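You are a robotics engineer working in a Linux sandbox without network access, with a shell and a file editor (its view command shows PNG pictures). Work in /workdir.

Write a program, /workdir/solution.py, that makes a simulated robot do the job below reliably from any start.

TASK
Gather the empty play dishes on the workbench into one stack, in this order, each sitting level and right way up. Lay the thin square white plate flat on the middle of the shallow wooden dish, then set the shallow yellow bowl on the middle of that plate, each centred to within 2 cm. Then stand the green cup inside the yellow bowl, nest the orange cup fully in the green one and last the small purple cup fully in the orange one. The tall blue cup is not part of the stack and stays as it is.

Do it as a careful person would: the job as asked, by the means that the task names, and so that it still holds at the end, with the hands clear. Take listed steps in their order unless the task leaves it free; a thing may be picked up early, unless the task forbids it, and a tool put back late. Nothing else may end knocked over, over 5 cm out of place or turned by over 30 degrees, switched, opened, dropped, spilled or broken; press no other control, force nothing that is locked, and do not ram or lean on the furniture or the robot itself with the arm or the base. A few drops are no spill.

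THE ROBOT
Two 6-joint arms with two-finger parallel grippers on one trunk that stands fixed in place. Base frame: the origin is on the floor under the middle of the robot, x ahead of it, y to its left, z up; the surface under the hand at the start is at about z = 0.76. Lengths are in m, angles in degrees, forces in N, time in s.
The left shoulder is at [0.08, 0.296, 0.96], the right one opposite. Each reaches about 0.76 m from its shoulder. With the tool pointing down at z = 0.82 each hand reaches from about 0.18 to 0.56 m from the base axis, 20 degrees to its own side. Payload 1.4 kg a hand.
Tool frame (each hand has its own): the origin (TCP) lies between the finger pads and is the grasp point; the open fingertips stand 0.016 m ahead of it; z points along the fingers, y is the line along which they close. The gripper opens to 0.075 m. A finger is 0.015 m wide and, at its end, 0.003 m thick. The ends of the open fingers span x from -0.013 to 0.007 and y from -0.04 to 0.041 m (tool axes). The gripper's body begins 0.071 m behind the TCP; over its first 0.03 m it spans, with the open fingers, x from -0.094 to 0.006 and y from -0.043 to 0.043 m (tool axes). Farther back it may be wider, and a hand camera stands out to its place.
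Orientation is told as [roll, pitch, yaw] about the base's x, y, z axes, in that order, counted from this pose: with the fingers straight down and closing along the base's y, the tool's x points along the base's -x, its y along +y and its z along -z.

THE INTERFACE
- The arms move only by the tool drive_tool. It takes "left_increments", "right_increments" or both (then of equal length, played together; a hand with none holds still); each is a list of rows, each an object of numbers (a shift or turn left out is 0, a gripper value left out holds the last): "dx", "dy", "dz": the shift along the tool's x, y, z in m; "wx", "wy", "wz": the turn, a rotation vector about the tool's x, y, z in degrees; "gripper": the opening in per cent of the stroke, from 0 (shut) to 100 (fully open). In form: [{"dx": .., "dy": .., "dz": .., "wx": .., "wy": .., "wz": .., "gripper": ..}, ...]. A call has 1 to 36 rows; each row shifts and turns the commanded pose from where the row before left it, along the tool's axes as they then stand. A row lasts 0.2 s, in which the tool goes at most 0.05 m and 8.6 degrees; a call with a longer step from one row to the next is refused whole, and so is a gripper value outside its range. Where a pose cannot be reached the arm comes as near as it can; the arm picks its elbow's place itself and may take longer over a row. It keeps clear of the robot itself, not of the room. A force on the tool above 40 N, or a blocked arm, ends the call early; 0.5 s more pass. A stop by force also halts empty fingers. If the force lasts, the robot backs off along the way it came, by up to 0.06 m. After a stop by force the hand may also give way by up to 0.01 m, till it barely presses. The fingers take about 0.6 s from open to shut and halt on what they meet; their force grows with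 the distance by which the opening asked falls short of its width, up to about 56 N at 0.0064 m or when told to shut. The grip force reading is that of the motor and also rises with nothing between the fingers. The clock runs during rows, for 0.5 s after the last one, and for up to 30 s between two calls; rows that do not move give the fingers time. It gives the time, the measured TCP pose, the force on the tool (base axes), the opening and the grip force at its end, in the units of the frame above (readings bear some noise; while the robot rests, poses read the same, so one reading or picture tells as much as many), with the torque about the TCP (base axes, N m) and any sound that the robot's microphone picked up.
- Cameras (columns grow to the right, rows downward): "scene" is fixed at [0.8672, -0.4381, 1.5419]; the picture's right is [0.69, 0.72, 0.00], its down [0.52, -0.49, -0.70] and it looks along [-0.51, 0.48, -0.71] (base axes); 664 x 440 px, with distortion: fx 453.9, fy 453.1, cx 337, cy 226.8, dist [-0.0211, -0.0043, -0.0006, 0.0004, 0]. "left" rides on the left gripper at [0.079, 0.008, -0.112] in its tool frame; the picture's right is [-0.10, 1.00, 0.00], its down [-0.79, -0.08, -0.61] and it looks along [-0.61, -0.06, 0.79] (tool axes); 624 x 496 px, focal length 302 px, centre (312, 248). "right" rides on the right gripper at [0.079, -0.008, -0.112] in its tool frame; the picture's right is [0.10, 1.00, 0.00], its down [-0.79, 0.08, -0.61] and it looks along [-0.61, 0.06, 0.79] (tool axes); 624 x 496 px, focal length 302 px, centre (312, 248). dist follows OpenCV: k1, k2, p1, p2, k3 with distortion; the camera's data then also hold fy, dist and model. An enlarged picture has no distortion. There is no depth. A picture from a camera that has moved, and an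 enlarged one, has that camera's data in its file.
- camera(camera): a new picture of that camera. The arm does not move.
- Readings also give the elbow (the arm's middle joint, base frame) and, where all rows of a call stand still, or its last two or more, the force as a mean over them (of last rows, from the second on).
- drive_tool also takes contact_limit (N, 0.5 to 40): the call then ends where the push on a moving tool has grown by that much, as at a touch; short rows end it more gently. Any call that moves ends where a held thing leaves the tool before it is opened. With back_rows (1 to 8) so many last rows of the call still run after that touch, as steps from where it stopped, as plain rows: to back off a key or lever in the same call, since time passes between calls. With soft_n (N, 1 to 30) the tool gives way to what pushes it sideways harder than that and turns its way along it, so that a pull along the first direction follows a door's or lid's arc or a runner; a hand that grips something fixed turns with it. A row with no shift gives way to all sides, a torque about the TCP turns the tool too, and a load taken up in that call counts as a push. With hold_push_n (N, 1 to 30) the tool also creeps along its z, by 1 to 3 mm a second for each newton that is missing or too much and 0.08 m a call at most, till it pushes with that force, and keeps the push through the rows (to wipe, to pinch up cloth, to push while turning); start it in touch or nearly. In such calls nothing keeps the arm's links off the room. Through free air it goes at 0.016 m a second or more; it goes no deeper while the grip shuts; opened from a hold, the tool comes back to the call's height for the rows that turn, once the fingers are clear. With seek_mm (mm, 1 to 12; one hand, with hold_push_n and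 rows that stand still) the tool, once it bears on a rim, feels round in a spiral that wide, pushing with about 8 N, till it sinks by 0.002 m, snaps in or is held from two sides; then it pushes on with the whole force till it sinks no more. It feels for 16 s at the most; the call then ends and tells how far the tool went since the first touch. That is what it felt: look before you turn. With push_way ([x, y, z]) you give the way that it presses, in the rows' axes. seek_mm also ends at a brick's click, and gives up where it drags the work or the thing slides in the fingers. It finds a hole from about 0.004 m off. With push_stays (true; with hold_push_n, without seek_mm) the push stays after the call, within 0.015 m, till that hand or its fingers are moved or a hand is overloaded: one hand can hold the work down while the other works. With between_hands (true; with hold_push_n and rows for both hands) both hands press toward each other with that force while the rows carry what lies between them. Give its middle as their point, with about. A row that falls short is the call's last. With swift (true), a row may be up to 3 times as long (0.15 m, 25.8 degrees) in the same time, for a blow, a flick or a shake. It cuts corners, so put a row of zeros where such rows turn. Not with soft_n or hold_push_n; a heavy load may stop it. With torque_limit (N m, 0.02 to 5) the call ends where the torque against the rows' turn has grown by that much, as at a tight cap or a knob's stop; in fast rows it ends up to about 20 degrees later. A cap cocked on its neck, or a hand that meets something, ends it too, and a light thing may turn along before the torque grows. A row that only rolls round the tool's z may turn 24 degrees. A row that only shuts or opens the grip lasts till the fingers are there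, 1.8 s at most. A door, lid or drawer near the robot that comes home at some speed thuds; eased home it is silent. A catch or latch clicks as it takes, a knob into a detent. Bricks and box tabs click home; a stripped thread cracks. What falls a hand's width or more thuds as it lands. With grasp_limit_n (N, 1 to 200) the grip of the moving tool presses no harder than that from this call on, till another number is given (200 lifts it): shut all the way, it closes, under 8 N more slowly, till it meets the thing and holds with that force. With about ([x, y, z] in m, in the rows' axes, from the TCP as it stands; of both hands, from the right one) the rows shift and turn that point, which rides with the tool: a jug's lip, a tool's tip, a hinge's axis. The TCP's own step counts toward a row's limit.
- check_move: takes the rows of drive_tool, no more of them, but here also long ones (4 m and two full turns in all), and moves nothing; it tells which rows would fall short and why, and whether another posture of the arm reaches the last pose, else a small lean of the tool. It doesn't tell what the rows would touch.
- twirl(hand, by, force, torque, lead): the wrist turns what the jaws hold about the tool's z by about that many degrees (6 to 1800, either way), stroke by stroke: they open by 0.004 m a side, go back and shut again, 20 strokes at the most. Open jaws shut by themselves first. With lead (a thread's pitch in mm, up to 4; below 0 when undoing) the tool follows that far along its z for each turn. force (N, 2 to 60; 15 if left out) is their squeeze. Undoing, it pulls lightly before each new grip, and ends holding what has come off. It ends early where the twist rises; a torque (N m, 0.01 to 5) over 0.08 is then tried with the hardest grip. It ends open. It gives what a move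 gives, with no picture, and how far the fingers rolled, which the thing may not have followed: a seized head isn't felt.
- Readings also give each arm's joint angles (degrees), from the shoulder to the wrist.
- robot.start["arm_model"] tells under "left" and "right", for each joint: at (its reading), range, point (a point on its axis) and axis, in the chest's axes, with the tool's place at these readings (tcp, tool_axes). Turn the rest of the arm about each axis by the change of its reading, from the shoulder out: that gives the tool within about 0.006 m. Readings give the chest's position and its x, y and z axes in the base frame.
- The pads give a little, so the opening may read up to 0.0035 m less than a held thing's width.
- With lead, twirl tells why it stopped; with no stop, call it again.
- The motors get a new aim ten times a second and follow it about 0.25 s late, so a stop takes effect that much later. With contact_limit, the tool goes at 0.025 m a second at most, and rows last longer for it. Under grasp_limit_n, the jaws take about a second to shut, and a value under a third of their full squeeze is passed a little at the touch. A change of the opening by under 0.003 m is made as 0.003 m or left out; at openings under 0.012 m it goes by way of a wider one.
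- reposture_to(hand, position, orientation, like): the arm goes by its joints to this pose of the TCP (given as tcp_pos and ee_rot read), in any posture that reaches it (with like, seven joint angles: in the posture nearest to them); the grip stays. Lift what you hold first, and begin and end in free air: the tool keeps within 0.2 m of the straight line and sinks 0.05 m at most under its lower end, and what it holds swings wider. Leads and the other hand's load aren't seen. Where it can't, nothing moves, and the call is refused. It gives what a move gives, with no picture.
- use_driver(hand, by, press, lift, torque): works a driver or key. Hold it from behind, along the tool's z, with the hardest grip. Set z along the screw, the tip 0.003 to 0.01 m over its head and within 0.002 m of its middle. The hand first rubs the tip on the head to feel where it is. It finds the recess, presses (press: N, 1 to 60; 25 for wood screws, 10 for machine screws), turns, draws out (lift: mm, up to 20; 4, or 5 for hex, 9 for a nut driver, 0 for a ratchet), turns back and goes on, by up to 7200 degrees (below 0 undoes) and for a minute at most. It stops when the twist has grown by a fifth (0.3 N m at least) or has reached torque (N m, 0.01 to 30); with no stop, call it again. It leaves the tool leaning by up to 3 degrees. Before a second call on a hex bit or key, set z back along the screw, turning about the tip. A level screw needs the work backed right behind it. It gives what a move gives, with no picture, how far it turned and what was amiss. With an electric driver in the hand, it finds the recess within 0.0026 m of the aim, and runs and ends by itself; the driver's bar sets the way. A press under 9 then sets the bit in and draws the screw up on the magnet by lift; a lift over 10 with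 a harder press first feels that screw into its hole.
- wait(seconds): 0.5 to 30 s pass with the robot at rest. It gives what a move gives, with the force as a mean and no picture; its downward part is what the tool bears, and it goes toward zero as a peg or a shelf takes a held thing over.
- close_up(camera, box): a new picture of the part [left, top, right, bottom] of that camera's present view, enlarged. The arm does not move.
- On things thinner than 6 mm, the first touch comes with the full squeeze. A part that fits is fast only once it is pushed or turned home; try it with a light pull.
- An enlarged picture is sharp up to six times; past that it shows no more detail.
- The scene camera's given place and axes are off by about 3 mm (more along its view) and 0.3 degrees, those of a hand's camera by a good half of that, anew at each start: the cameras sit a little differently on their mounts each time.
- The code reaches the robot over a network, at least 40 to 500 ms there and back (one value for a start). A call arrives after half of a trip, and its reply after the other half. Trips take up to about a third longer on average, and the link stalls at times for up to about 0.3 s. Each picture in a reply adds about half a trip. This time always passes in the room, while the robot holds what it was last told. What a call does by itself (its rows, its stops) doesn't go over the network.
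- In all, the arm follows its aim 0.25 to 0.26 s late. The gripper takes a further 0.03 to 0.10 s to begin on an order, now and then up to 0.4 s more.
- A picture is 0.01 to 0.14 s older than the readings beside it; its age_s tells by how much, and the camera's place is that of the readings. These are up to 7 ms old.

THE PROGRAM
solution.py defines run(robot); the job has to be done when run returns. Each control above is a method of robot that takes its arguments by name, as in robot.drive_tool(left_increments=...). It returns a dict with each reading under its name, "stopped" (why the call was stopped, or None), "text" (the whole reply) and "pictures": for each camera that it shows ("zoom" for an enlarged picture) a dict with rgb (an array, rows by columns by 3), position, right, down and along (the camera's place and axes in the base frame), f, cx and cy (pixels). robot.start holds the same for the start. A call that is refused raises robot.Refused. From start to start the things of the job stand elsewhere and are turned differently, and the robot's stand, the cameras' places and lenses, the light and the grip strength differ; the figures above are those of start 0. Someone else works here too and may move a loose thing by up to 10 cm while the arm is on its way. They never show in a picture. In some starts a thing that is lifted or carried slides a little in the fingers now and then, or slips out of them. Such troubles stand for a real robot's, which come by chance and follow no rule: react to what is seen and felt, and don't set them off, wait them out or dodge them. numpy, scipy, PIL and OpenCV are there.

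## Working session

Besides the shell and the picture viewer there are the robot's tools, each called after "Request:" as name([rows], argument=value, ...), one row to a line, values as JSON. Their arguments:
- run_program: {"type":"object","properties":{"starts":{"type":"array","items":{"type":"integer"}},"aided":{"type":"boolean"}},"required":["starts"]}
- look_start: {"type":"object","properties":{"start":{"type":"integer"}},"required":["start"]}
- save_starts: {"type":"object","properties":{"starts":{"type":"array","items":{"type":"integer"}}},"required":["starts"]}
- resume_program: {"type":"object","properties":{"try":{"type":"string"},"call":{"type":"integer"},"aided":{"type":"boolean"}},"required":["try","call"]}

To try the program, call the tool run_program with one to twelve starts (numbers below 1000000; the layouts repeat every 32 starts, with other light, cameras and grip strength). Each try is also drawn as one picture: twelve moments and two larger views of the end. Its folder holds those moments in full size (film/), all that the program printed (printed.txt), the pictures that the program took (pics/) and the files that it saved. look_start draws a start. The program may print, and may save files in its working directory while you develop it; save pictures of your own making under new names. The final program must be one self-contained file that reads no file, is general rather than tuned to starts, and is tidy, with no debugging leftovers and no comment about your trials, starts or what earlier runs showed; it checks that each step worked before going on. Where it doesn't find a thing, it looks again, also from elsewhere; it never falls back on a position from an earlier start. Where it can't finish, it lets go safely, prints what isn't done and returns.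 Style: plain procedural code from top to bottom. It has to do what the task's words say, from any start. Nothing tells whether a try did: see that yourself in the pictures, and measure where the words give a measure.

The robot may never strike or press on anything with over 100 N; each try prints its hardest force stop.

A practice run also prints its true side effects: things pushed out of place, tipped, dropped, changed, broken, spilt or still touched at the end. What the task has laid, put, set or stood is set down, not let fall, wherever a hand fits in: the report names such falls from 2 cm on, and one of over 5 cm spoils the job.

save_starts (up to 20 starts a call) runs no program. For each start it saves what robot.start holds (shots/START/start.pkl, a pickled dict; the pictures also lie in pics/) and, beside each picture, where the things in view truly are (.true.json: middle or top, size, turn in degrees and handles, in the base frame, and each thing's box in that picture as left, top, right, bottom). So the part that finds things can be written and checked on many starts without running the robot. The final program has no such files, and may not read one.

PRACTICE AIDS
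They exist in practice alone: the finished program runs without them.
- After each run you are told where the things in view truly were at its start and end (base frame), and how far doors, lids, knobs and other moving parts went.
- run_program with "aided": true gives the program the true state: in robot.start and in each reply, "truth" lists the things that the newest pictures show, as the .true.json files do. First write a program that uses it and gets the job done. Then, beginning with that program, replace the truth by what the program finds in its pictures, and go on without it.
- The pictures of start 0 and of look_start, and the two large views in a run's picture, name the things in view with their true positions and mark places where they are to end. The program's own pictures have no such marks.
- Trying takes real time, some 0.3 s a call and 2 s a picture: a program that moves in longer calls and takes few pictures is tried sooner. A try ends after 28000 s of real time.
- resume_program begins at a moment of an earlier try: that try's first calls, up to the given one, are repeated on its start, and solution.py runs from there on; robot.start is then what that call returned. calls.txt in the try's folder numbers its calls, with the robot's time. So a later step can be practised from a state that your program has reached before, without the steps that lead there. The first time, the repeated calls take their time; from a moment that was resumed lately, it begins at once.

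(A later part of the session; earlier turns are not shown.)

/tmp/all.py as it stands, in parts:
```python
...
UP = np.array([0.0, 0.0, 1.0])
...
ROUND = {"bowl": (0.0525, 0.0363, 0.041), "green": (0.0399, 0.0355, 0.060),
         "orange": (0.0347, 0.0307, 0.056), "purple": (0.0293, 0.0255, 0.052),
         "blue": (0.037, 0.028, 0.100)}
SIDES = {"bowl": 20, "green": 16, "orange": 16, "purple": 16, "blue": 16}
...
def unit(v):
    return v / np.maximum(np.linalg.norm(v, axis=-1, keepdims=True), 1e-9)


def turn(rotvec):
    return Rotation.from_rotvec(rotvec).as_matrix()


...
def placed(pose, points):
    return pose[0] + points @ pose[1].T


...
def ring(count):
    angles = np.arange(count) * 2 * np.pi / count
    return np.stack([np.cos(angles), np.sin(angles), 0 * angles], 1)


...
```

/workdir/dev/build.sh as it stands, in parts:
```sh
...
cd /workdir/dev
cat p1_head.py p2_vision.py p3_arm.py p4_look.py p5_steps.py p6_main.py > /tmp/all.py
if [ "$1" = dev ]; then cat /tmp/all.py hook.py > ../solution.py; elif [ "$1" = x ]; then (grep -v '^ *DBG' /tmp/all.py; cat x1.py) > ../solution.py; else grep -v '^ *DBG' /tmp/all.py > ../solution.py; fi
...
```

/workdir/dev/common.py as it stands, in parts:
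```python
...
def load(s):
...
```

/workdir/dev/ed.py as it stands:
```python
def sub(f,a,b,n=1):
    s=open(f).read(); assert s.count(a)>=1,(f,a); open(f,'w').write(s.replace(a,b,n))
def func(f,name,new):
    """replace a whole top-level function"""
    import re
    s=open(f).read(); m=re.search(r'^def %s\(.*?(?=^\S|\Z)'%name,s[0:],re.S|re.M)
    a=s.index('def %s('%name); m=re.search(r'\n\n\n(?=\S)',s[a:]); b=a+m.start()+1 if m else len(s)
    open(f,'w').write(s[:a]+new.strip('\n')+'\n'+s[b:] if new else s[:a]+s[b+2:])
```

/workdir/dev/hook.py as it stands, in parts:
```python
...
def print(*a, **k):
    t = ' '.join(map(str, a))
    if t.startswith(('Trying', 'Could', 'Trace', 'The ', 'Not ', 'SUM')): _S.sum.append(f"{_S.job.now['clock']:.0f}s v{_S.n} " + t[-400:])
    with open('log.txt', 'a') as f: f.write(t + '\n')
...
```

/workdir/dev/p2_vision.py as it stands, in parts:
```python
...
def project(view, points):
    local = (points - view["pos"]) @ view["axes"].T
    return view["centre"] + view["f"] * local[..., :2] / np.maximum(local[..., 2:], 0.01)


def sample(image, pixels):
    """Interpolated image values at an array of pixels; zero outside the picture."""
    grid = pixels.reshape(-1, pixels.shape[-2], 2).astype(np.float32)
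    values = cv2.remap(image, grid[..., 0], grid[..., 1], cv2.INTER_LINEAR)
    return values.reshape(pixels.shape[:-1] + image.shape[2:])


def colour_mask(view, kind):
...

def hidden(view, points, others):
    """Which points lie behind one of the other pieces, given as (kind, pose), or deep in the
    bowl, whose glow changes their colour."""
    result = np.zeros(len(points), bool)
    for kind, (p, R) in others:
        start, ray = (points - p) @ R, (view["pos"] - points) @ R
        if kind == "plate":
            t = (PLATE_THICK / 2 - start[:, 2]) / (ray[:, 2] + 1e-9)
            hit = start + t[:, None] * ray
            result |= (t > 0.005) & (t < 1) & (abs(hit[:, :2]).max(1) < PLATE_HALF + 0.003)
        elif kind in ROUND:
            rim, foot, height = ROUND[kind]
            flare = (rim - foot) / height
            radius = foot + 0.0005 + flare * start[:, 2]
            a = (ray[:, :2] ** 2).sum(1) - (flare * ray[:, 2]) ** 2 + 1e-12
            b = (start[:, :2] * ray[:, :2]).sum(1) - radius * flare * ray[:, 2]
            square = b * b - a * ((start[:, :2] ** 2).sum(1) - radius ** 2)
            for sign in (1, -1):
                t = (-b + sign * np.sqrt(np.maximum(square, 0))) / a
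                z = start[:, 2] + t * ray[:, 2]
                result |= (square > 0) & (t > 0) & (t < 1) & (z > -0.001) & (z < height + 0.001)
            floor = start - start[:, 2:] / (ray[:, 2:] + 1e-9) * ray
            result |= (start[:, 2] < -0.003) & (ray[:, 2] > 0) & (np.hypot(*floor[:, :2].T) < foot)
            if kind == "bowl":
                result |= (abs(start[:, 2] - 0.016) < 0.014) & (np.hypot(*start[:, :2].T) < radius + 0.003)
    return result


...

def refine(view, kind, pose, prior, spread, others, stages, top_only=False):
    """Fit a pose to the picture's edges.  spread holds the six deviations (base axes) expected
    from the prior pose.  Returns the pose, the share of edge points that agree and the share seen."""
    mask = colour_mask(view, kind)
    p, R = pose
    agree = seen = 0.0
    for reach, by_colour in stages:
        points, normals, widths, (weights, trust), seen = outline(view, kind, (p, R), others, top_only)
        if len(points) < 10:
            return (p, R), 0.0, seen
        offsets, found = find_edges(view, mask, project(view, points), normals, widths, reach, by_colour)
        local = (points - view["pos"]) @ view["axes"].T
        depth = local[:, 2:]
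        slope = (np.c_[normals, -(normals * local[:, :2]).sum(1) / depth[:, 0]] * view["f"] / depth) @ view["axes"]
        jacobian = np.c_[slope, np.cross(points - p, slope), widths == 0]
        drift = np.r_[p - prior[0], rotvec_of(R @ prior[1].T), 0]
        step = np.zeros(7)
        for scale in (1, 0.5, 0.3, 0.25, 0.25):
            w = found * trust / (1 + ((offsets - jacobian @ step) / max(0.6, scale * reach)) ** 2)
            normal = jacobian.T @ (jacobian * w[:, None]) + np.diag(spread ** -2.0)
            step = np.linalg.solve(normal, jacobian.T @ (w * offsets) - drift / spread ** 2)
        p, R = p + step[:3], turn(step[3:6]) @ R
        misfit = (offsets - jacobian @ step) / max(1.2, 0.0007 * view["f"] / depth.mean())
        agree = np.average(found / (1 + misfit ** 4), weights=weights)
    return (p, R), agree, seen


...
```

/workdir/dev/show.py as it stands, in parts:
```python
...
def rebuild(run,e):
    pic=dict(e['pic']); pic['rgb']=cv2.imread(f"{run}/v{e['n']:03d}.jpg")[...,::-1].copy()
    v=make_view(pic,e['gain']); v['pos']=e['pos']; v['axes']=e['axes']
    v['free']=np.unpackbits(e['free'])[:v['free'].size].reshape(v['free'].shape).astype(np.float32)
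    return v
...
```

```bash
cd /workdir; cat dev/p6_main.py; cat dev/hook.py; cat dev/st.sh dev/lg.sh dev/lq.sh dev/show.py dev/ed.py; ls runs
```

```text
# ---------------------------------------------------------------- the job

def begin(robot):
    job = SimpleNamespace(robot=robot, now=dict(robot.start), things={}, box=None, held=None, refuge=None,
                          kind="plate", active="left", tried={kind: [] for kind in ORDER})
    job.error = {hand: (np.zeros(3), np.eye(3)) for hand in SHOULDERS}
    job.lead = {hand: np.zeros(6) for hand in SHOULDERS}
    job.gain = {name: colour_gain(picture, np.ones(3)) for name, picture in robot.start["pictures"].items()}
    return job


def still_there(job, view, kind):
    """Whether a level piece is seen about where it was; its place is brought up to date."""
    known = job.things[kind]
    starts = [known] + [start for start, _ in search(view, kind, known[0][2], near(known[0], 0.025))]
    fits = [fit(view, kind, start, (0.005, 0.0005, 0.3, 5), occluders(job, kind)) for start in starts]
    pose, agree, seen = max(fits, key=lambda result: result[1])
    if convincing(kind, agree, seen):
        job.things[kind] = upright(*pose[0][:2], known[0][2], yaw_of(pose[1]))
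    return convincing(kind, agree, seen)


def measure(job, view, kind):
    """Measure how a piece sits in the stack.  Returns whether it is seen there."""
    if kind in ("plate", "bowl") and (still_there(job, view, kind) or kind != stacked(job)[-1]):
        return True
    known, others = job.things[kind], occluders(job, kind)
    seat = seat_of(job, kind) if support_of(kind) in job.things else known
    spread = (0.003, 0.008, 4, 10) if kind in NESTED else (0.004, 0.002, 4, 10) if kind == "green" else (0.01, 0.003, 6, 10)
    starts = [known] + search_across(view, [(kind, known)], others, 0.03, 1)
    pose, agree, seen = best_fit(view, kind, (seat[0], known[1]), spread, others, starts)
    if convincing(kind, agree, seen):
        job.things[kind] = pose
    return convincing(kind, agree, seen)


def stacked(job):
    """The pieces that lie on the dish, from the bottom up."""
    return [kind for kind in ORDER[1:] if kind in job.things and "dish" in job.things and on_dish(job, job.things[kind])]


def fault(job, kind, most_tilt=7):
    """What is wrong with a piece's place in the stack, or None."""
    if kind not in stacked(job) or support_of(kind) not in ["dish"] + stacked(job):
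        return "is not in the stack"
    p, R = compose(inverse(seat_of(job, kind)), job.things[kind])
    if p[2] > (0.011 if kind in NESTED else 0.008):
        return "does not sit all the way down"
    if np.hypot(*p[:2]) > (0.019 if kind == "plate" else 0.015):
        return "is off the middle"
    if tilt_of(R) > (8 if kind in NESTED else most_tilt):
        return f"is tilted by {tilt_of(R):.0f} degrees"
    return None


def check_stack(job):
    """Find the dish and measure what lies on it.  A top piece that is not seen there is forgotten."""
    view = scene_view(job, job.things["dish"][0] + 0.03 * UP) if "dish" in job.things else None
    if view is None or not still_there(job, view, "dish"):
        load = {kind: job.things.pop(kind) for kind in stacked(job)}
        before = job.things.get("dish")
        find(job, "dish")
        job.things.update({kind: shifted(pose, job.things["dish"][0] - before[0]) for kind, pose in load.items()})
        view = scene_view(job, job.things["dish"][0] + 0.03 * UP)
    stack = stacked(job)
    for kind in stack:
        if not measure(job, view, kind) and kind == stack[-1]:
            del job.things[kind]
    DBG2(job)


def survey(job):
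    """Take the free hands out of the way and look where everything is."""
    for hand in SHOULDERS:
        if job.held is None or job.held.hand != hand:
            park(job, hand)
    scene_view(job)
    if not job.things:
        find(job, "plate")
    if job.things.get("plate", (UP,))[0][2] == BENCH + ROUND["blue"][2]:
        job.things["blue"] = upright(*job.things["plate"][0][:2], BENCH)
    check_stack(job)
    job.box = job.box or find_box(job.scene, job.things["dish"][0])
    if job.held is None:
        for kind in ORDER[1:]:
            if kind not in stacked(job) and not (kind in job.things and still_there(job, job.scene, kind)):
                find(job, kind)


def next_piece(job):
    """The top piece of the stack if it is worth setting again, else the first that is missing, or None."""
    stack = stacked(job)
    if job.held is None and stack and stack[-1] != "plate" and fault(job, stack[-1], 4) and len(job.tried[stack[-1]]) < 4:
        return stack[-1]
    return next((kind for kind in ORDER[1:] if kind not in stack), None)


def back_off(job):
    """Get the hands away from the pieces after a step went wrong."""
    if job.held is not None:
        grip(job, job.held.hand, 0.0, 0.0)
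        if not holding(job, job.held.hand):
            job.held = None
    if job.refuge is not None:
        hand, pose = job.refuge
        job.refuge = None
        drive(job, hand, [pose], 0.008)
    if job.held is not None:
        travel(job, job.held.hand, shifted(job.held.taken, 0.035 * UP))


def give_up(job):
    """Empty the hands safely and take them clear."""
    for _ in range(3):
        try:
            back_off(job)
            if job.held is not None:
                set_aside(job)
            for hand in SHOULDERS:
                park(job, hand)
            return
        except Trouble as trouble:
            print(f"Could not let go: {trouble}.")


def run(robot):
    job = begin(robot)
    while len(job.tried[job.kind]) < MOST_TRIES:
        try:
            back_off(job)
            survey(job)
            kind = next_piece(job)
            if kind is None:
                break
            job.kind = kind
            if job.held is not None and job.held.kind != kind:
                set_aside(job)
                continue
            if job.held is None:
                take_plate(job) if kind == "plate" else take_vessel(job, kind)
            place(job)
        except Trouble as trouble:
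            print(f"Trying again: {trouble}.")
            DBG3(job, trouble)
        job.tried[job.kind].append(tool(job, job.active)[1])
    else:
        give_up(job)
    faults = [f"the {kind} {fault(job, kind)}" for kind in ORDER[1:] if fault(job, kind)]
    print("Not done: " + "; ".join(faults) + "." if faults else "The stack is complete.")


# ---------------------------------------------------------------- DEV HOOK
import pickle as _pk, os as _os, sys as _sys, traceback as _tb
np.set_printoptions(precision=1, suppress=True, linewidth=200)
_N = {'art tile':'plate','coin dish':'dish','bubble trough':'bowl','big nesting cup':'green','middle nesting cup':'orange','small nesting cup':'purple','plastic cup':'blue'}
_S = SimpleNamespace(job=None, n=0, log=[], calls=0, T={}, sum=[])
_print = print
def print(*a, **k):
    t = ' '.join(map(str, a))
    if t.startswith(('Trying', 'Could', 'Trace', 'The ', 'Not ', 'SUM')): _S.sum.append(f"{_S.job.now['clock']:.0f}s v{_S.n} " + t[-400:])
    with open('log.txt', 'a') as f: f.write(t + '\n')
_drive = drive
def drive(job, hand, poses, step, opening=None):
    _S.goal = poses[-1]
    _drive(job, hand, poses, step, opening)
_fit, _begin, _send, _run, _correct, _make_view = fit, begin, send, run, correct, make_view
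def begin(robot):
    _S.job = _begin(robot); return _S.job
def make_view(picture, gain):
    v = _make_view(picture, gain); _S.n += 1; v['n'] = _S.n; v['gain'] = gain
    for t in _S.job.now.get('truth', []):
        if t['name'] in _N: _S.T[_N[t['name']]] = t
    cv2.imwrite(f'v{_S.n:03d}.jpg', picture['rgb'][..., ::-1], [cv2.IMWRITE_JPEG_QUALITY, 97])
    v['pic'] = {k: x for k, x in picture.items() if k != 'rgb'}
    return v
def fit(view, kind, prior, spread, others=(), start=None):
    r = _fit(view, kind, prior, spread, others, start)
    (p, R), a, s = r
    f = _sys._getframe(1)
    while f.f_code.co_name in ('<genexpr>', '<listcomp>', 'best_fit'): f = f.f_back
    by = f.f_code.co_name
    line = f"  v{view['n']:03d} {by[:10]:10s} {kind:6s} a {a:.2f} s {s:.2f} dp {(p - prior[0]) * 1000} dr {np.degrees(rotvec_of(R @ prior[1].T))}"
    if kind in _S.T:
        t = _S.T[kind]; c = p + R[:, 2] * corners(kind)[:, 2].max() / 2
        line += f" | true {np.array(t['centre']) * 1000} tilt {t['tilt']} err {(c - t['centre']) * 1000}"
    print(line)
    _S.log.append(dict(n=view['n'], kind=kind, prior=prior, spread=spread, others=list(others), start=start, result=r, pic=view['pic'], gain=view['gain'],
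                       pos=view['pos'], axes=view['axes'], free=np.packbits(view['free'] > 0.5), T=dict(_S.T), by=by))
    return r
def correct(job, hand, pose):
    _correct(job, hand, pose); print(f"     error {hand} {job.error[hand][0] * 1000} {np.degrees(rotvec_of(job.error[hand][1]))}")
def send(job, hand, rows, **options):
    try: _send(job, hand, rows, **options)
    finally:
        n = job.now; f = _sys._getframe(1)
        while f.f_code.co_name in ('drive', 'reach', 'travel', 'grip', 'touch_down', 'release', 'let_go'): name = f.f_code.co_name; f = f.f_back
        print(f"{n['clock']:6.1f} {f.f_code.co_name}:{name} {hand[0]} rows {len(rows)} at {tool(job, hand)[0] * 1000} miss {(tool(job, hand)[0] - _S.goal[0]) * 1000} F {np.array(n[hand + '_contact_force'])} open {n[hand + '_opening'] * 1000:.1f} gf {n[hand + '_gripper_force']} q {np.round(joints_for(hand, *read_pose(job, hand))).astype(int)}",
              n['text'][:200].replace('\n', ' ') if n['stopped'] or 'reach' in n['text'] else '')
def run(robot):
    try: _run(robot)
    except Exception: print(_tb.format_exc())
    _print(*_S.sum, sep='\n')
    _pk.dump(_S.log, open('fits.pkl', 'wb'))
def DBG(job):
    scene_view(job, job.things['dish'][0] + 0.02 * UP); t = _S.T['plate']
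    print('SEAT dbg', (np.array(t['centre']) - _S.T['dish']['centre']) * 1000, t['tilt'], t['yaw'])
def DBG2(job):
    line = []
    for k in stacked(job):
        if support_of(k) not in job.things or k not in _S.T: continue
        p, R = compose(inverse(seat_of(job, k)), job.things[k]); t = _S.T[k]
        line.append(f"{k[:2]} {np.hypot(*p[:2]) * 1000:.0f}/{np.hypot(*(np.array(t['centre']) - _S.T[support_of(k)]['centre'])[:2]) * 1000:.0f}mm {tilt_of(job.things[k][1]):.0f}/{t['tilt']}d" + (f" z{p[2]*1000:.0f}" if k in NESTED else ''))
    if line: print('SEAT', ' | '.join(line))
def DBG3(job, trouble):
    if 'stopped' in str(trouble):
        job.now.update(job.robot.wait(seconds=1)); scene_view(job); hand_view(job, job.active); t = _S.T.get(job.kind)
        print('SUM state', job.kind, job.now[job.active + '_opening'], tool(job, job.active)[0] * 1000, t['centre'], t['tilt'])
DBG4 = print
#!/bin/bash
# st.sh run-number : short summary of each start
for d in /workdir/runs/$1_*; do echo "== $(basename $d) $(grep -o '^ *[0-9]*\.[0-9] ' $d/log.txt | tail -1)"; grep -h "^SEAT dbg" $d/log.txt | cut -c10- | sed 's/  */ /g' | tr '\n' ';'; echo; grep -h "^SEAT [lp]" $d/log.txt | cut -c6- | sed 's/  */ /g; s/\(\.[0-9]\)[0-9]*/\1/g' | awk '/^level/{print} !/^level/{n=split($0,a,"|"); printf "%s%s\n", (n>1?a[n-1]"|":""), a[n]; last=$0} END{print "END " last}'; done
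#!/bin/bash
# lg.sh run from to  (clock range)
awk -v a=$2 -v b=$3 '$1 ~ /^[0-9]+\.[0-9]$/ {t=$1+0} t>=a && t<=b' /workdir/runs/$1*/log.txt | grep -v 'still_ther\|pick_out' | sed 's/  */ /g; s/\[ /[/g; s/ \]/]/g; s/ gf [0-9.]*//' | cut -c1-175
#!/bin/bash
/workdir/dev/lg.sh "$@" | awk '{k=$1 $2 $3; if (k!=p || $1 !~ /^v/) print; p=k}'
import sys,pickle,glob
for f in ('p1_head','p2_vision'): exec(open(f'/workdir/dev/{f}.py').read())
def rebuild(run,e):
    pic=dict(e['pic']); pic['rgb']=cv2.imread(f"{run}/v{e['n']:03d}.jpg")[...,::-1].copy()
    v=make_view(pic,e['gain']); v['pos']=e['pos']; v['axes']=e['axes']
    v['free']=np.unpackbits(e['free'])[:v['free'].size].reshape(v['free'].shape).astype(np.float32)
    return v
def draw(v,k,pose,img,others=(),col=None):
    try: P,N,W,w,s=outline(v,k,pose,others)
    except Exception: return
    for (x,y),ww in zip(project(v,P),W):
        cv2.circle(img,(int(x*16),int(y*16)),10,col or ((255,0,255) if ww else (0,255,255)),-1,cv2.LINE_AA,4)
def canvas(v,n):
    img=(np.clip(v['image'],0,1)**0.8*255).astype(np.uint8).copy()
    cs,_=cv2.findContours((v['free']<0.5).astype(np.uint8),cv2.RETR_LIST,cv2.CHAIN_APPROX_SIMPLE); cv2.drawContours(img,cs,-1,(255,60,60),1)
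    cv2.putText(img,str(n),(5,25),0,0.8,(255,255,255),2); return img
def save(tiles,name='/tmp/a.png',cols=3):
    H=max(t.shape[0] for t in tiles); W=max(t.shape[1] for t in tiles)
    tiles=[np.pad(t,((0,H-t.shape[0]),(0,W-t.shape[1]),(0,0))) for t in tiles]
    cols=min(cols,len(tiles)); tiles+=[tiles[0]*0]*(-len(tiles)%cols)
    cv2.imwrite(name,np.vstack([np.hstack(tiles[i:i+cols]) for i in range(0,len(tiles),cols)])[...,::-1])
if __name__=='__main__':
    run=glob.glob(f'/workdir/runs/{sys.argv[1]}*')[0]; log=pickle.load(open(run+'/fits.pkl','rb')); tiles=[]
    for n in map(int,sys.argv[2:]):
        es=[e for e in log if e['n']==n]
        if not es:
            img=cv2.imread(f"{run}/v{n:03d}.jpg")[...,::-1].copy(); cv2.putText(img,str(n),(5,25),0,0.8,(255,255,255),2); tiles.append(img); continue
        v=rebuild(run,es[0]); img=canvas(v,n)
        for k in set(e['kind'] for e in es):
            e=max([e for e in es if e['kind']==k],key=lambda e:e['result'][1]); draw(v,k,e['result'][0],img,e['others'])
        tiles.append(img)
    save(tiles)
def sub(f,a,b,n=1):
    s=open(f).read(); assert s.count(a)>=1,(f,a); open(f,'w').write(s.replace(a,b,n))
def func(f,name,new):
    """replace a whole top-level function"""
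    import re
    s=open(f).read(); m=re.search(r'^def %s\(.*?(?=^\S|\Z)'%name,s[0:],re.S|re.M)
    a=s.index('def %s('%name); m=re.search(r'\n\n\n(?=\S)',s[a:]); b=a+m.start()+1 if m else len(s)
    open(f,'w').write(s[:a]+new.strip('\n')+'\n'+s[b:] if new else s[:a]+s[b+2:])
003_start0
004_start0
004_start1
004_start3
005_start0
006_start0
006_start3
007_start0
008_start0
009_start0
009_start1
010_start1
010_start2
010_start3
010_start4
011_start1
012_start1
013_start2
013_start3
013_start5
013_start6
013_start7
013_start8
014_start2
015_start2
016_start2
017_start10
017_start13
017_start14
017_start5
017_start8
017_start9
018_start14
019_start5
020_start5
021_start5
022_start11
022_start12
022_start13
022_start14
022_start15
022_start16
022_start29
022_start30
023_start14
024_start11
025_start15
026_start16
027_start14
027_start17
027_start18
027_start19
```

```bash
cd /workdir/dev; ./lq.sh 027_start17 0 45 | head -70; python3 show.py 027_start17 9 10 11 12
```

```text
 7.1 park:travel l rows 32 at [285.2 524.6 1068.8] miss [-1.2 -1.8 0.] F [0. -0.5 -0.1] open 75.0 q [45 0 85 70 0 0] 
 10.1 park:travel r rows 12 at [286.2 -524.8 1068.8] miss [-0.2 1.6 0.] F [0.1 -0.1 -2.1] open 75.0 q [-45 0 85 70 0 0] 
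 22.6 take_plate:travel l rows 36 at [616.2 85.1 991.6] miss [128.1 244.7 14.6] F [-1.3 0.4 1.4] open 75.0 q [-13 31 92 -9 -16 -62] 
 26.4 take_plate:travel l rows 16 at [490.5 -156.7 976.2] miss [2.4 2.9 -0.8] F [1.2 -0.4 1.9] open 75.0 q [-37 44 95 -42 -23 -88] 
 v009 sight plate a 0.73 s 1.00 dp [-13.7 3.1 8.2] dr [-1.7 -0.1 -5.] | true [550. -250. 862.] tilt 0 err [-14.6 8.1 8.2]
 error left [6.8 -10.5 -5.7] [1.7 0.1 5.]
 30.1 take_plate:reach l rows 12 at [489.2 -161. 887.5] miss [1.2 -1.4 0.5] F [-2.3 2.2 2.1] open 75.0 q [-36 58 95 -57 -29 -88] 
 v010 sight plate a 0.70 s 0.80 dp [-0.1 0.1 -4.8] dr [0.3 -0.1 0.] | true [550. -250. 862.] tilt 0 err [-1. 5. -4.8]
 error left [7. -10.5 -1.3] [1.4 0.2 4.9]
 31.8 take_plate:reach l rows 4 at [498.1 -176.3 887.9] miss [0.1 0.7 1.] F [-4.1 3.5 3.3] open 75.0 q [-36 61 89 -55 -29 -88] 
 v011 sight plate a 0.60 s 1.00 dp [0.7 0.5 -1.] dr [0.6 -0. -0.] | true [550. -250. 862.] tilt 0 err [-0.2 5.4 -1.]
 error left [6.3 -10.7 -1.] [0.8 0.3 4.9]
 33.6 take_plate:reach l rows 5 at [506.2 -191. 885.8] miss [0.2 -0.2 -1.1] F [-3.2 2.2 2.] open 75.0 q [-37 63 83 -50 -28 -87] 
 35.0 take_plate:reach l rows 4 at [512.5 -202.6 888.] miss [-0.4 0.4 1.1] F [-3.6 4.1 2.5] open 75.0 q [-38 65 78 -48 -27 -88] 
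 v012 sight plate a 0.70 s 1.00 dp [0.6 0.6 0.9] dr [0.5 -0.1 -0.1] | true [550. -250. 862.] tilt 0 err [-0.3 5.5 0.9]
 error left [5.7 -11.1 -2.2] [0.3 0.4 5.]
 38.5 take_plate:grip l rows 11 at [512.7 -203.8 884.8] miss [-0.2 -0.8 -2.2] F [-3.8 3. 1.2] open 0.0 q [-38 65 78 -47 -27 -88] 
Trying again: the fingers missed the plate.
 40.6 back_off:drive l rows 8 at [487.2 -160. 884.2] miss [-0.8 -0.4 -2.8] F [3.4 -2.2 -2.8] open 0.0 q [-36 58 95 -56 -30 -87] 
```

View /tmp/a.png

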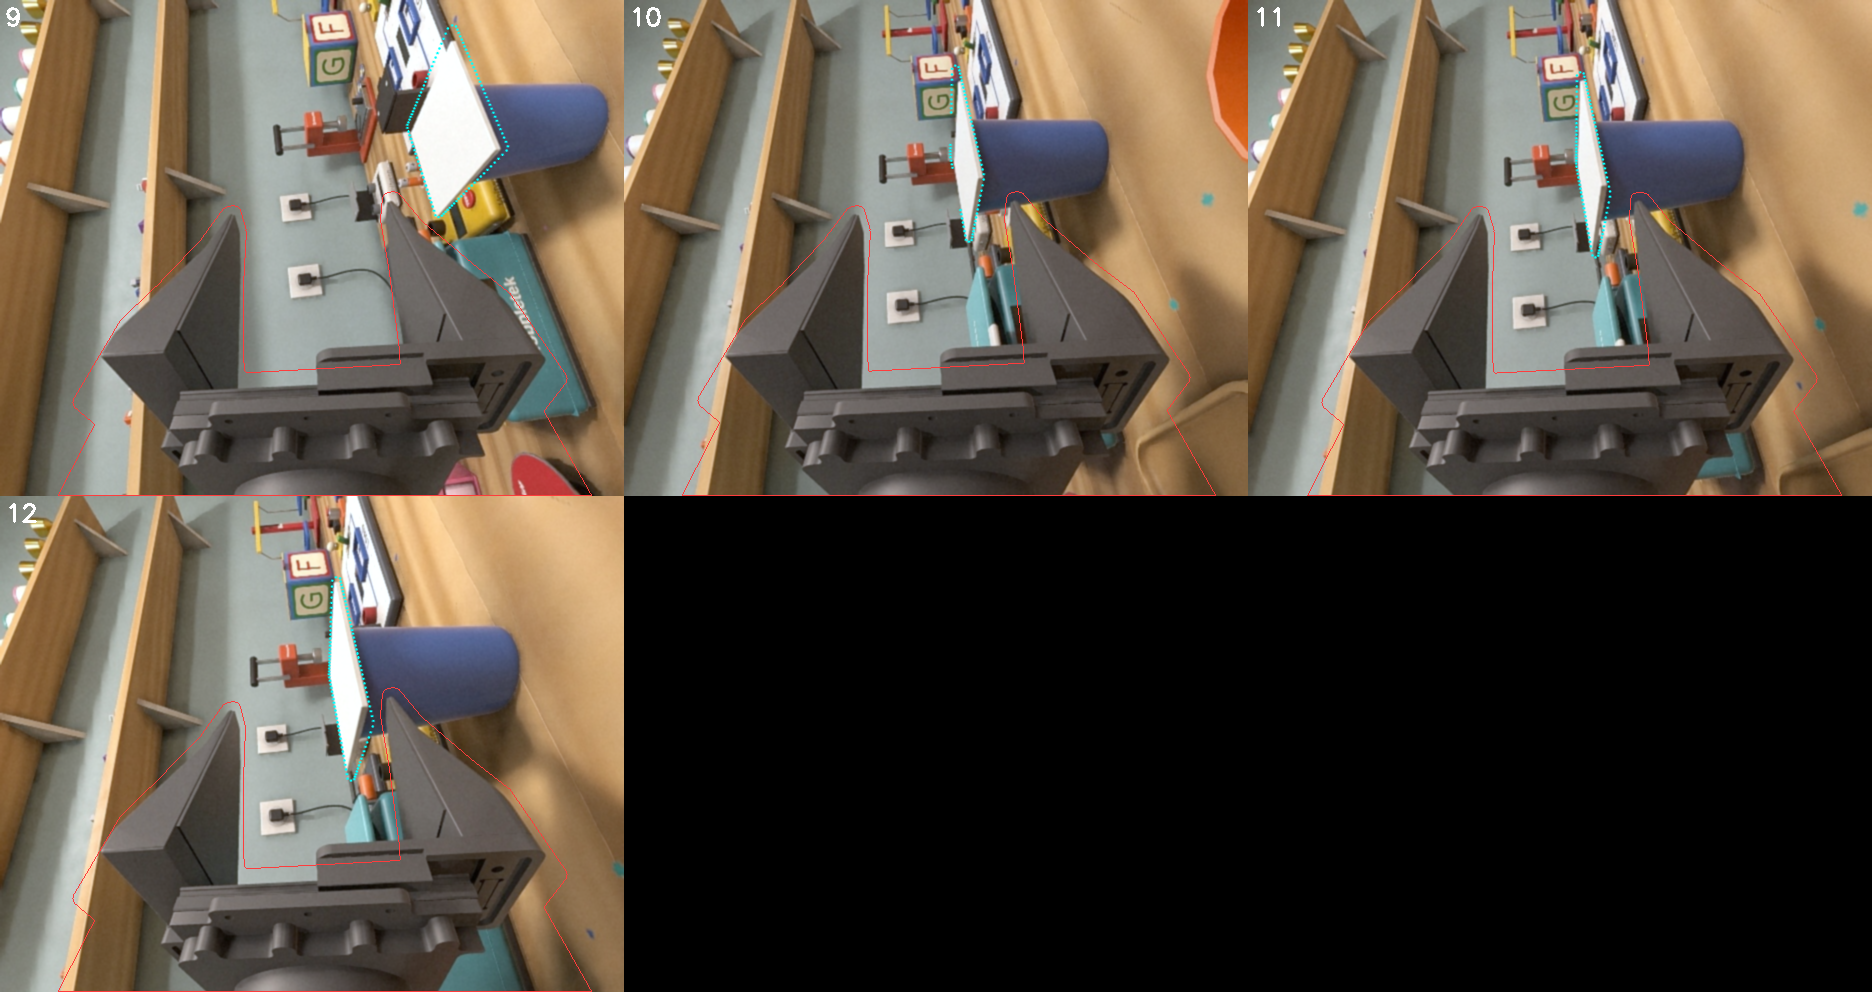

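```bash
cd /workdir/dev; cat > t19.py <<'EOF'
import sys,pickle,glob
exec(open('/workdir/dev/show.py').read().split("if __name__")[0])
for run in sorted(glob.glob('/workdir/runs/0[12]*')):
    try: log=pickle.load(open(run+'/fits.pkl','rb'))
    except Exception: continue
    es=[e for e in log if e['kind']=='plate' and e['by']=='sight' and e['n']<20]
    ns=sorted(set(e['n'] for e in es))
    print(run[-12:], [(n, round(max(e['result'][1] for e in es if e['n']==n),2)) for n in ns])
EOF
python3 t19.py
python3 - <<'EOF'
import cv2,glob,numpy as np
r='/workdir/runs/027_start17'
a=cv2.imread(r+'/v009.jpg')[0:260,360:624]; b=cv2.imread(r+'/v012.jpg')[40:300,240:504]
cv2.imwrite('/tmp/a.png',cv2.resize(np.hstack([a,b]),None,fx=3,fy=3,interpolation=cv2.INTER_CUBIC))
EOF
```

```text
s/010_start1 [(9, np.float64(0.89)), (10, np.float64(0.85)), (11, np.float64(0.88)), (12, np.float64(0.87))]
s/010_start2 [(9, np.float64(0.76))]
s/010_start3 [(9, np.float64(0.47)), (12, np.float64(0.48)), (15, np.float64(0.44)), (18, np.float64(0.28))]
s/010_start4 [(9, np.float64(0.74)), (10, np.float64(0.92)), (11, np.float64(0.83)), (12, np.float64(0.87))]
s/013_start2 [(9, np.float64(0.8)), (10, np.float64(0.84)), (11, np.float64(0.89)), (12, np.float64(0.85))]
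s/013_start3 [(9, np.float64(0.69)), (10, np.float64(0.76)), (11, np.float64(0.83)), (12, np.float64(0.92))]
s/013_start5 [(11, np.float64(0.97)), (12, np.float64(0.84)), (13, np.float64(0.93)), (14, np.float64(0.86))]
s/013_start6 [(9, np.float64(0.88)), (10, np.float64(0.84)), (11, np.float64(0.89)), (12, np.float64(0.8))]
s/013_start7 [(9, np.float64(0.88)), (10, np.float64(0.9)), (11, np.float64(0.95)), (12, np.float64(0.9))]
s/013_start8 [(9, np.float64(0.88)), (10, np.float64(0.92)), (11, np.float64(0.82)), (12, np.float64(0.84))]
/017_start10 [(9, np.float64(0.94)), (10, np.float64(0.81)), (11, np.float64(0.8)), (12, np.float64(0.89))]
/017_start13 [(9, np.float64(0.97)), (10, np.float64(0.87)), (11, np.float64(0.89)), (12, np.float64(0.85))]
/017_start14 [(9, np.float64(0.95)), (10, np.float64(0.84)), (11, np.float64(0.87)), (12, np.float64(0.77))]
s/017_start5 [(11, np.float64(0.97)), (12, np.float64(0.83)), (13, np.float64(0.91)), (14, np.float64(0.86))]
s/017_start8 [(9, np.float64(0.89)), (10, np.float64(0.91)), (11, np.float64(0.88)), (12, np.float64(0.8))]
s/017_start9 [(12, np.float64(0.79)), (13, np.float64(0.81)), (14, np.float64(0.85)), (15, np.float64(0.81))]
/022_start11 [(11, np.float64(0.95)), (12, np.float64(0.82)), (13, np.float64(0.75)), (14, np.float64(0.8))]
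/022_start12 [(9, np.float64(0.93)), (10, np.float64(0.85)), (11, np.float64(0.81)), (12, np.float64(0.87))]
/022_start13 [(9, np.float64(0.98)), (10, np.float64(0.93)), (11, np.float64(0.94)), (12, np.float64(0.97))]
/022_start14 [(9, np.float64(0.93)), (10, np.float64(0.8)), (11, np.float64(0.86)), (12, np.float64(0.72))]
/022_start15 [(10, np.float64(0.87)), (11, np.float64(0.88)), (12, np.float64(0.85)), (13, np.float64(0.85))]
/022_start16 [(9, np.float64(0.88)), (10, np.float64(0.88)), (11, np.float64(0.88)), (12, np.float64(0.95))]
/022_start29 [(9, np.float64(0.86)), (10, np.float64(0.91)), (11, np.float64(0.82)), (12, np.float64(0.84))]
/022_start30 [(9, np.float64(0.74)), (10, np.float64(0.85)), (11, np.float64(0.91)), (12, np.float64(0.92))]
/027_start14 [(9, np.float64(0.87)), (10, np.float64(0.74)), (11, np.float64(0.78)), (12, np.float64(0.82))]
/027_start17 [(9, np.float64(0.73)), (10, np.float64(0.7)), (11, np.float64(0.6)), (12, np.float64(0.7)), (15, np.float64(0.88)), (16, np.float64(0.83)), (17, np.float64(0.79)), (18, np.float64(0.8))]
/027_start18 [(9, np.float64(0.87)), (10, np.float64(0.89)), (11, np.float64(0.9)), (12, np.float64(0.86))]
/027_start19 [(14, np.float64(0.97)), (15, np.float64(0.87)), (16, np.float64(0.79)), (17, np.float64(0.93))]
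```

View /tmp/a.png

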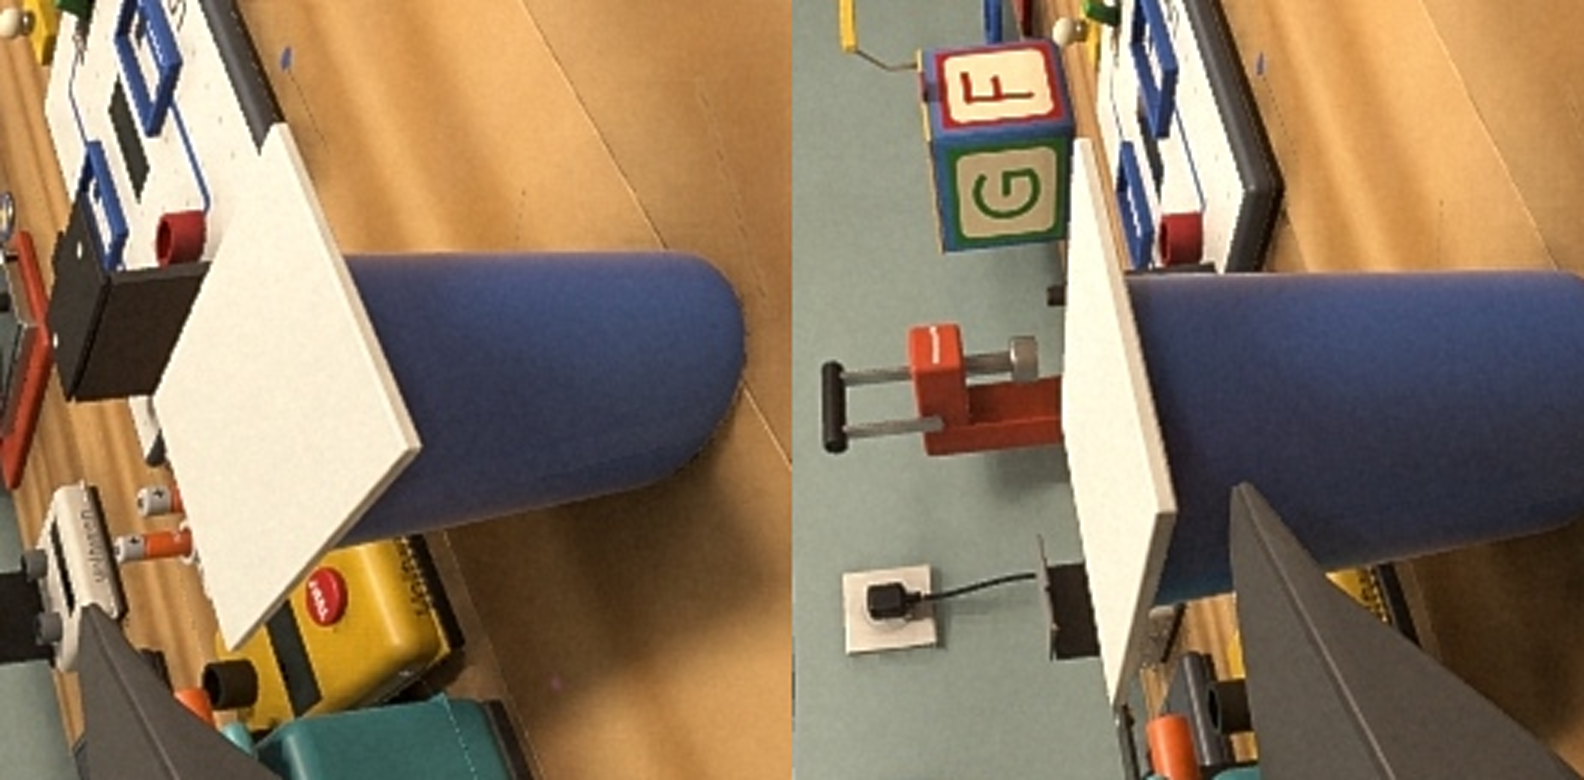

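```bash
cd /workdir/dev; cp p2_vision.py /tmp/p2_old.py; python3 - <<'EOF'
from ed import *
f='p2_vision.py'
sub(f,'''def hidden(view, points, others):''','''def face_mask(view, pose):
    """What has the very colour that the middle of the plate's face shows."""
    spots = placed(pose, np.vstack([0.01 * ring(8), 0.02 * ring(16)]))
    colour = np.median(sample(view["image"], project(view, spots[None]))[0], 0)
    return (abs(view["image"] - colour).max(2) < 0.1 * colour.max()).astype(np.float32)


def hidden(view, points, others):''')
sub(f,'''def refine(view, kind, pose, prior, spread, others, stages, top_only=False):''','''def refine(view, mask, kind, pose, prior, spread, others, stages, top_only=False):''')
sub(f,'''    mask = colour_mask(view, kind)
    p, R = pose
    agree''','''    p, R = pose
    agree''')
func(f,'fit','''
def fit(view, kind, prior, spread, others=(), start=None):
    """The pose of a piece near the prior (or near start), with the two shares of refine."""
    shift, rise, lean, spin = spread
    spread = np.array([shift, shift, rise, *np.radians([lean, lean, spin]), 0.4])
    start, mask = start or prior, colour_mask(view, kind)
    size = view["f"] / np.linalg.norm(start[0] - view["pos"])
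    reach = float(np.clip(round(0.007 * size), 4, 22))
    coarse = [(reach, True), (reach, True), (max(4, reach // 2), True), (max(4, reach // 3), True)]
    fine = [(max(3, reach // 3), False), (3, False), (3, False), (2.5, False)]
    pose = refine(view, mask, kind, start, prior, spread, others, coarse)[0]
    results = []
    for phase in np.arange(3) * 2 * np.pi / 3 / SIDES[kind] if kind in ROUND else [0.0]:
        spun = turn(phase * UP)
        results.append(refine(view, mask, kind, (pose[0], pose[1] @ spun), (prior[0], prior[1] @ spun),
                              spread, others, fine))
    if kind == "plate" and unit(view["pos"] - pose[0]) @ pose[1][:, 2] > 0.1:
        face = face_mask(view, pose)
        pose = refine(view, face, kind, start, prior, spread, others, coarse, top_only=True)[0]
        results.append(refine(view, face, kind, pose, prior, spread, others, fine, top_only=True))
        results.append(refine(view, mask, kind, pose, prior, spread, others, fine))
    return max(results, key=lambda result: result[1])
''')
EOF
cat > t20.py <<'EOF'
import sys,pickle,glob
exec(open('/workdir/dev/show.py').read().split("if __name__")[0])
np.set_printoptions(precision=1,suppress=True,linewidth=200)
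_ref=refine; L=[]
def refine(*a,**k):
    r=_ref(*a,**k); L.append(r); return r
for run in sorted(glob.glob('/workdir/runs/01[37]*')+glob.glob('/workdir/runs/02*')):
    try: log=pickle.load(open(run+'/fits.pkl','rb'))
    except Exception: continue
    es=[e for e in log if e['kind']=='plate' and e['by']=='sight' and e['n']<20]
    ns=sorted(set(e['n'] for e in es))
    for n in ns:
        E=[e for e in es if e['n']==n]; v=rebuild(run,E[0]); old=max((e['result'] for e in E),key=lambda r:r[1])
        best=None
        for e in E:
            L.clear(); r=fit(v,'plate',e['prior'],e['spread'],e['others'],e['start'])
            if best is None or r[1]>best[0][1]: best=r,list(L)
        r,l=best; ray=unit(old[0][0]-v['pos'])
        s=' '.join(f"{x[1]:.2f}:{(x[0][0]-old[0][0])@ray*1000:+.1f}/{(x[0][0]-old[0][0])[2]*1000:+.1f}" for x in (l[1:2]+l[3:]))
        print(run[-11:],n,'W' if len(E)>1 else ' ',f"view {-ray@old[0][1][:,2]:.2f} old {old[1]:.2f} | {s}")
EOF
python3 t20.py > /tmp/t20.txt; grep W /tmp/t20.txt; grep start17 /tmp/t20.txt; grep -v W /tmp/t20.txt | head -40
```

```text
/013_start2 9 W view 0.49 old 0.80 | 0.79:+8.1/-2.3 0.85:+1.3/-0.4 0.79:+8.1/-2.3
/013_start3 9 W view 0.56 old 0.69 | 0.73:-6.5/+4.4 0.86:-1.5/+1.7 0.71:-3.4/+3.0
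/013_start5 11 W view 0.48 old 0.97 | 0.99:+9.7/-3.2 0.91:+4.4/-1.3 0.99:+9.7/-3.2
/013_start6 9 W view 0.54 old 0.88 | 0.87:+6.8/-2.3 0.92:+0.4/-0.2 0.87:+6.8/-2.3
/013_start7 9 W view 0.46 old 0.88 | 0.88:+6.4/-1.5 0.89:+0.4/-0.1 0.88:+6.4/-1.5
/013_start8 9 W view 0.57 old 0.88 | 0.87:+7.4/-2.9 0.93:+3.8/-1.4 0.92:+7.5/-3.0
017_start10 9 W view 0.53 old 0.94 | 0.53:+6.5/-4.4 0.98:+4.4/-1.3 0.96:+9.9/-3.5
017_start13 9 W view 0.55 old 0.97 | 0.98:+8.6/-3.3 0.78:+1.3/-0.7 0.98:+8.7/-3.4
017_start14 9 W view 0.64 old 0.95 | 0.94:+6.7/-3.1 0.90:+1.0/-0.5 0.93:+6.7/-3.1
/017_start5 11 W view 0.48 old 0.97 | 0.99:+9.8/-3.2 0.79:+15.1/-5.7 0.99:+9.8/-3.2
/017_start8 9 W view 0.57 old 0.89 | 0.91:+6.5/-2.1 0.95:+4.4/-1.8 0.92:+7.9/-3.2
/017_start9 12 W view 0.47 old 0.79 | 0.46:-9.8/+2.9 0.85:+6.5/-1.4 0.74:+7.5/-1.6
022_start11 11 W view 0.51 old 0.95 | 0.94:+8.3/-3.4 0.93:+1.3/-0.6 0.94:+8.3/-3.4
022_start12 9 W view 0.56 old 0.93 | 0.93:+0.3/-0.2 0.92:-6.7/+2.5 0.93:+0.3/-0.2
022_start13 9 W view 0.54 old 0.98 | 0.98:+0.4/-0.2 0.78:-7.1/+2.5 0.98:+0.4/-0.2
022_start14 9 W view 0.64 old 0.93 | 0.77:-4.0/+2.5 0.92:+1.4/-0.7 0.91:+6.8/-3.1
022_start15 10 W view 0.47 old 0.87 | 0.86:-0.0/+0.0 0.85:-5.4/+2.1 0.85:-0.0/+0.0
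022_start16 9 W view 0.54 old 0.88 | 0.88:+0.0/-0.0 0.87:-5.0/+2.1 0.88:+0.2/-0.1
022_start29 9 W view 0.52 old 0.86 | 0.70:+0.9/+0.4 0.89:+3.0/-0.4 0.89:+8.4/-2.8
022_start30 9 W view 0.49 old 0.74 | 0.74:+0.1/-0.0 0.87:+0.6/-0.3 0.72:+3.7/-1.3
027_start14 9 W view 0.59 old 0.87 | 0.85:+7.4/-3.0 0.91:+4.4/-2.2 0.85:+7.4/-3.0
027_start17 9 W view 0.47 old 0.73 | 0.71:+10.0/-3.2 0.85:+12.5/-6.6 0.79:+20.8/-9.3
027_start17 15 W view 0.48 old 0.88 | 0.74:+1.9/+0.3 0.86:+4.7/-1.5 0.86:+11.6/-4.3
027_start18 9 W view 0.44 old 0.87 | 0.85:+6.6/-1.6 0.88:+4.2/-1.0 0.86:+6.4/-1.5
027_start19 14 W view 0.63 old 0.97 | 0.97:+0.1/-0.1 0.96:-5.2/+1.9 0.97:+0.1/-0.1
027_start17 9 W view 0.47 old 0.73 | 0.71:+10.0/-3.2 0.85:+12.5/-6.6 0.79:+20.8/-9.3
027_start17 10   view 0.15 old 0.70 | 0.70:+0.0/-0.0 0.57:+0.2/-0.8 0.70:-0.0/+0.0
027_start17 11   view 0.14 old 0.60 | 0.60:-0.0/-0.0 0.59:-0.1/-0.9 0.61:-0.1/-0.0
027_start17 12   view 0.16 old 0.70 | 0.69:-0.0/-0.0 0.79:-0.0/-0.4 0.69:-0.0/-0.0
027_start17 15 W view 0.48 old 0.88 | 0.74:+1.9/+0.3 0.86:+4.7/-1.5 0.86:+11.6/-4.3
027_start17 16   view 0.18 old 0.83 | 0.84:-0.0/+0.0 0.83:-0.2/-0.5 0.84:-0.0/+0.0
027_start17 17   view 0.20 old 0.79 | 0.79:+0.0/-0.0 0.81:-0.0/-0.6 0.79:+0.0/-0.0
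027_start17 18   view 0.24 old 0.80 | 0.79:+0.0/-0.0 0.88:-0.3/-0.2 0.80:-0.1/+0.0
/013_start2 10   view 0.12 old 0.84 | 0.85:+0.0/+0.0 0.68:-0.2/-1.6 0.83:+0.0/+0.0
/013_start2 11   view 0.13 old 0.89 | 0.89:+0.0/+0.0 0.69:-0.1/-2.0 0.89:-0.1/+0.0
/013_start2 12   view 0.15 old 0.85 | 0.85:+0.0/+0.0 0.64:-0.2/-1.8 0.82:-0.1/-0.1
/013_start3 10   view 0.17 old 0.76 | 0.76:+0.0/+0.0 0.67:-0.2/-0.5 0.75:+0.0/-0.0
/013_start3 11   view 0.22 old 0.83 | 0.81:-0.0/+0.0 0.85:-0.6/-0.3 0.83:-0.8/+0.0
/013_start3 12   view 0.24 old 0.92 | 0.92:+0.0/-0.0 0.92:-0.8/-0.0 0.92:+0.0/+0.0
/013_start5 12   view 0.13 old 0.84 | 0.85:+0.0/-0.0 0.87:-0.0/-0.3 0.85:+0.0/-0.0
/013_start5 13   view 0.14 old 0.93 | 0.94:-0.0/-0.0 0.90:-0.3/-0.5 0.94:+0.0/-0.0
/013_start5 14   view 0.15 old 0.86 | 0.86:-0.0/+0.0 0.84:-0.1/-0.4 0.86:+0.4/+0.0
/013_start6 10   view 0.19 old 0.84 | 0.84:+0.1/-0.0 0.84:-0.2/-2.0 0.84:+0.1/-0.0
/013_start6 11   view 0.19 old 0.89 | 0.87:-0.1/+0.0 0.92:-0.1/-0.4 0.87:-0.1/+0.0
/013_start6 12   view 0.24 old 0.80 | 0.78:-0.3/+0.1 0.87:-0.5/-0.4 0.80:+0.0/-0.0
/013_start7 10   view 0.14 old 0.90 | 0.90:+0.0/-0.0 0.89:-0.2/-0.5 0.90:-0.0/-0.0
/013_start7 11   view 0.14 old 0.95 | 0.94:+0.0/-0.0 0.90:-0.3/-0.5 0.94:+0.0/-0.0
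/013_start7 12   view 0.15 old 0.90 | 0.90:+0.0/+0.0 0.91:-0.2/-0.5 0.90:+0.0/+0.0
/013_start8 10   view 0.19 old 0.92 | 0.91:+0.0/-0.0 0.83:-0.3/-0.4 0.92:+0.0/-0.0
/013_start8 11   view 0.21 old 0.82 | 0.81:+0.0/+0.0 0.88:-0.5/-0.4 0.81:+0.0/+0.0
/013_start8 12   view 0.23 old 0.84 | 0.85:-0.0/+0.0 0.90:-0.6/-0.1 0.85:-0.0/+0.0
017_start10 10   view 0.18 old 0.81 | 0.82:-0.0/-0.0 0.83:+0.1/-0.4 0.82:+0.0/-0.0
017_start10 11   view 0.20 old 0.80 | 0.79:-0.0/-0.0 0.83:-0.3/-0.6 0.79:-0.0/-0.0
017_start10 12   view 0.24 old 0.89 | 0.90:+0.0/-0.0 0.84:-0.9/-0.6 0.91:+0.0/-0.0
017_start13 10   view 0.23 old 0.87 | 0.87:+0.0/-0.0 0.82:-0.2/-2.0 0.87:+0.0/-0.0
017_start13 11   view 0.23 old 0.89 | 0.89:-0.0/+0.0 0.75:-0.4/-1.8 0.89:-0.0/+0.0
017_start13 12   view 0.28 old 0.85 | 0.86:+0.1/-0.0 0.73:-0.6/-1.7 0.85:+0.1/-0.0
017_start14 10   view 0.33 old 0.84 | 0.83:-0.0/-0.0 0.72:-0.2/-0.4 0.83:-0.0/-0.0
017_start14 11   view 0.35 old 0.87 | 0.87:-0.0/+0.0 0.90:-0.2/-0.3 0.87:-0.0/+0.0
017_start14 12   view 0.43 old 0.77 | 0.75:+0.5/+1.3 0.76:+0.2/+0.8 0.74:+0.4/+1.3
/017_start5 12   view 0.13 old 0.83 | 0.84:+0.0/+0.0 0.87:-0.0/-0.3 0.83:+0.0/+0.0
/017_start5 13   view 0.14 old 0.91 | 0.90:-0.0/-0.0 0.87:-0.3/-0.5 0.90:-0.0/-0.0
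/017_start5 14   view 0.16 old 0.86 | 0.86:-0.0/+0.0 0.84:-0.1/-0.4 0.84:+0.2/-0.0
/017_start8 10   view 0.19 old 0.91 | 0.91:+0.1/-0.0 0.81:-0.3/-0.4 0.91:+0.3/-0.0
/017_start8 11   view 0.21 old 0.88 | 0.88:-0.0/-0.0 0.90:-0.6/-0.3 0.88:-0.0/-0.0
/017_start8 12   view 0.24 old 0.80 | 0.79:+0.0/-0.0 0.89:-0.5/-0.2 0.79:+0.0/+0.0
/017_start9 13   view 0.19 old 0.81 | 0.82:+0.0/-0.0 0.78:+0.1/-0.1 0.82:+0.0/-0.0
/017_start9 14   view 0.21 old 0.85 | 0.83:-0.0/-0.0 0.84:-0.3/-0.3 0.83:-0.0/-0.0
/017_start9 15   view 0.24 old 0.81 | 0.81:-0.0/+0.0 0.88:-0.4/-0.2 0.81:-0.0/+0.0
022_start11 12   view 0.20 old 0.82 | 0.82:+0.0/-0.0 0.81:-0.1/-0.5 0.82:+0.0/-0.0
022_start11 13   view 0.21 old 0.75 | 0.75:-0.0/-0.1 0.86:-0.2/-0.7 0.75:-0.0/-0.1
022_start11 14   view 0.23 old 0.80 | 0.80:-0.1/+0.0 0.81:-0.6/-0.4 0.80:-0.1/+0.0
022_start12 10   view 0.28 old 0.85 | 0.86:-0.1/+0.0 0.87:-0.1/-0.4 0.86:-0.0/+0.0
```

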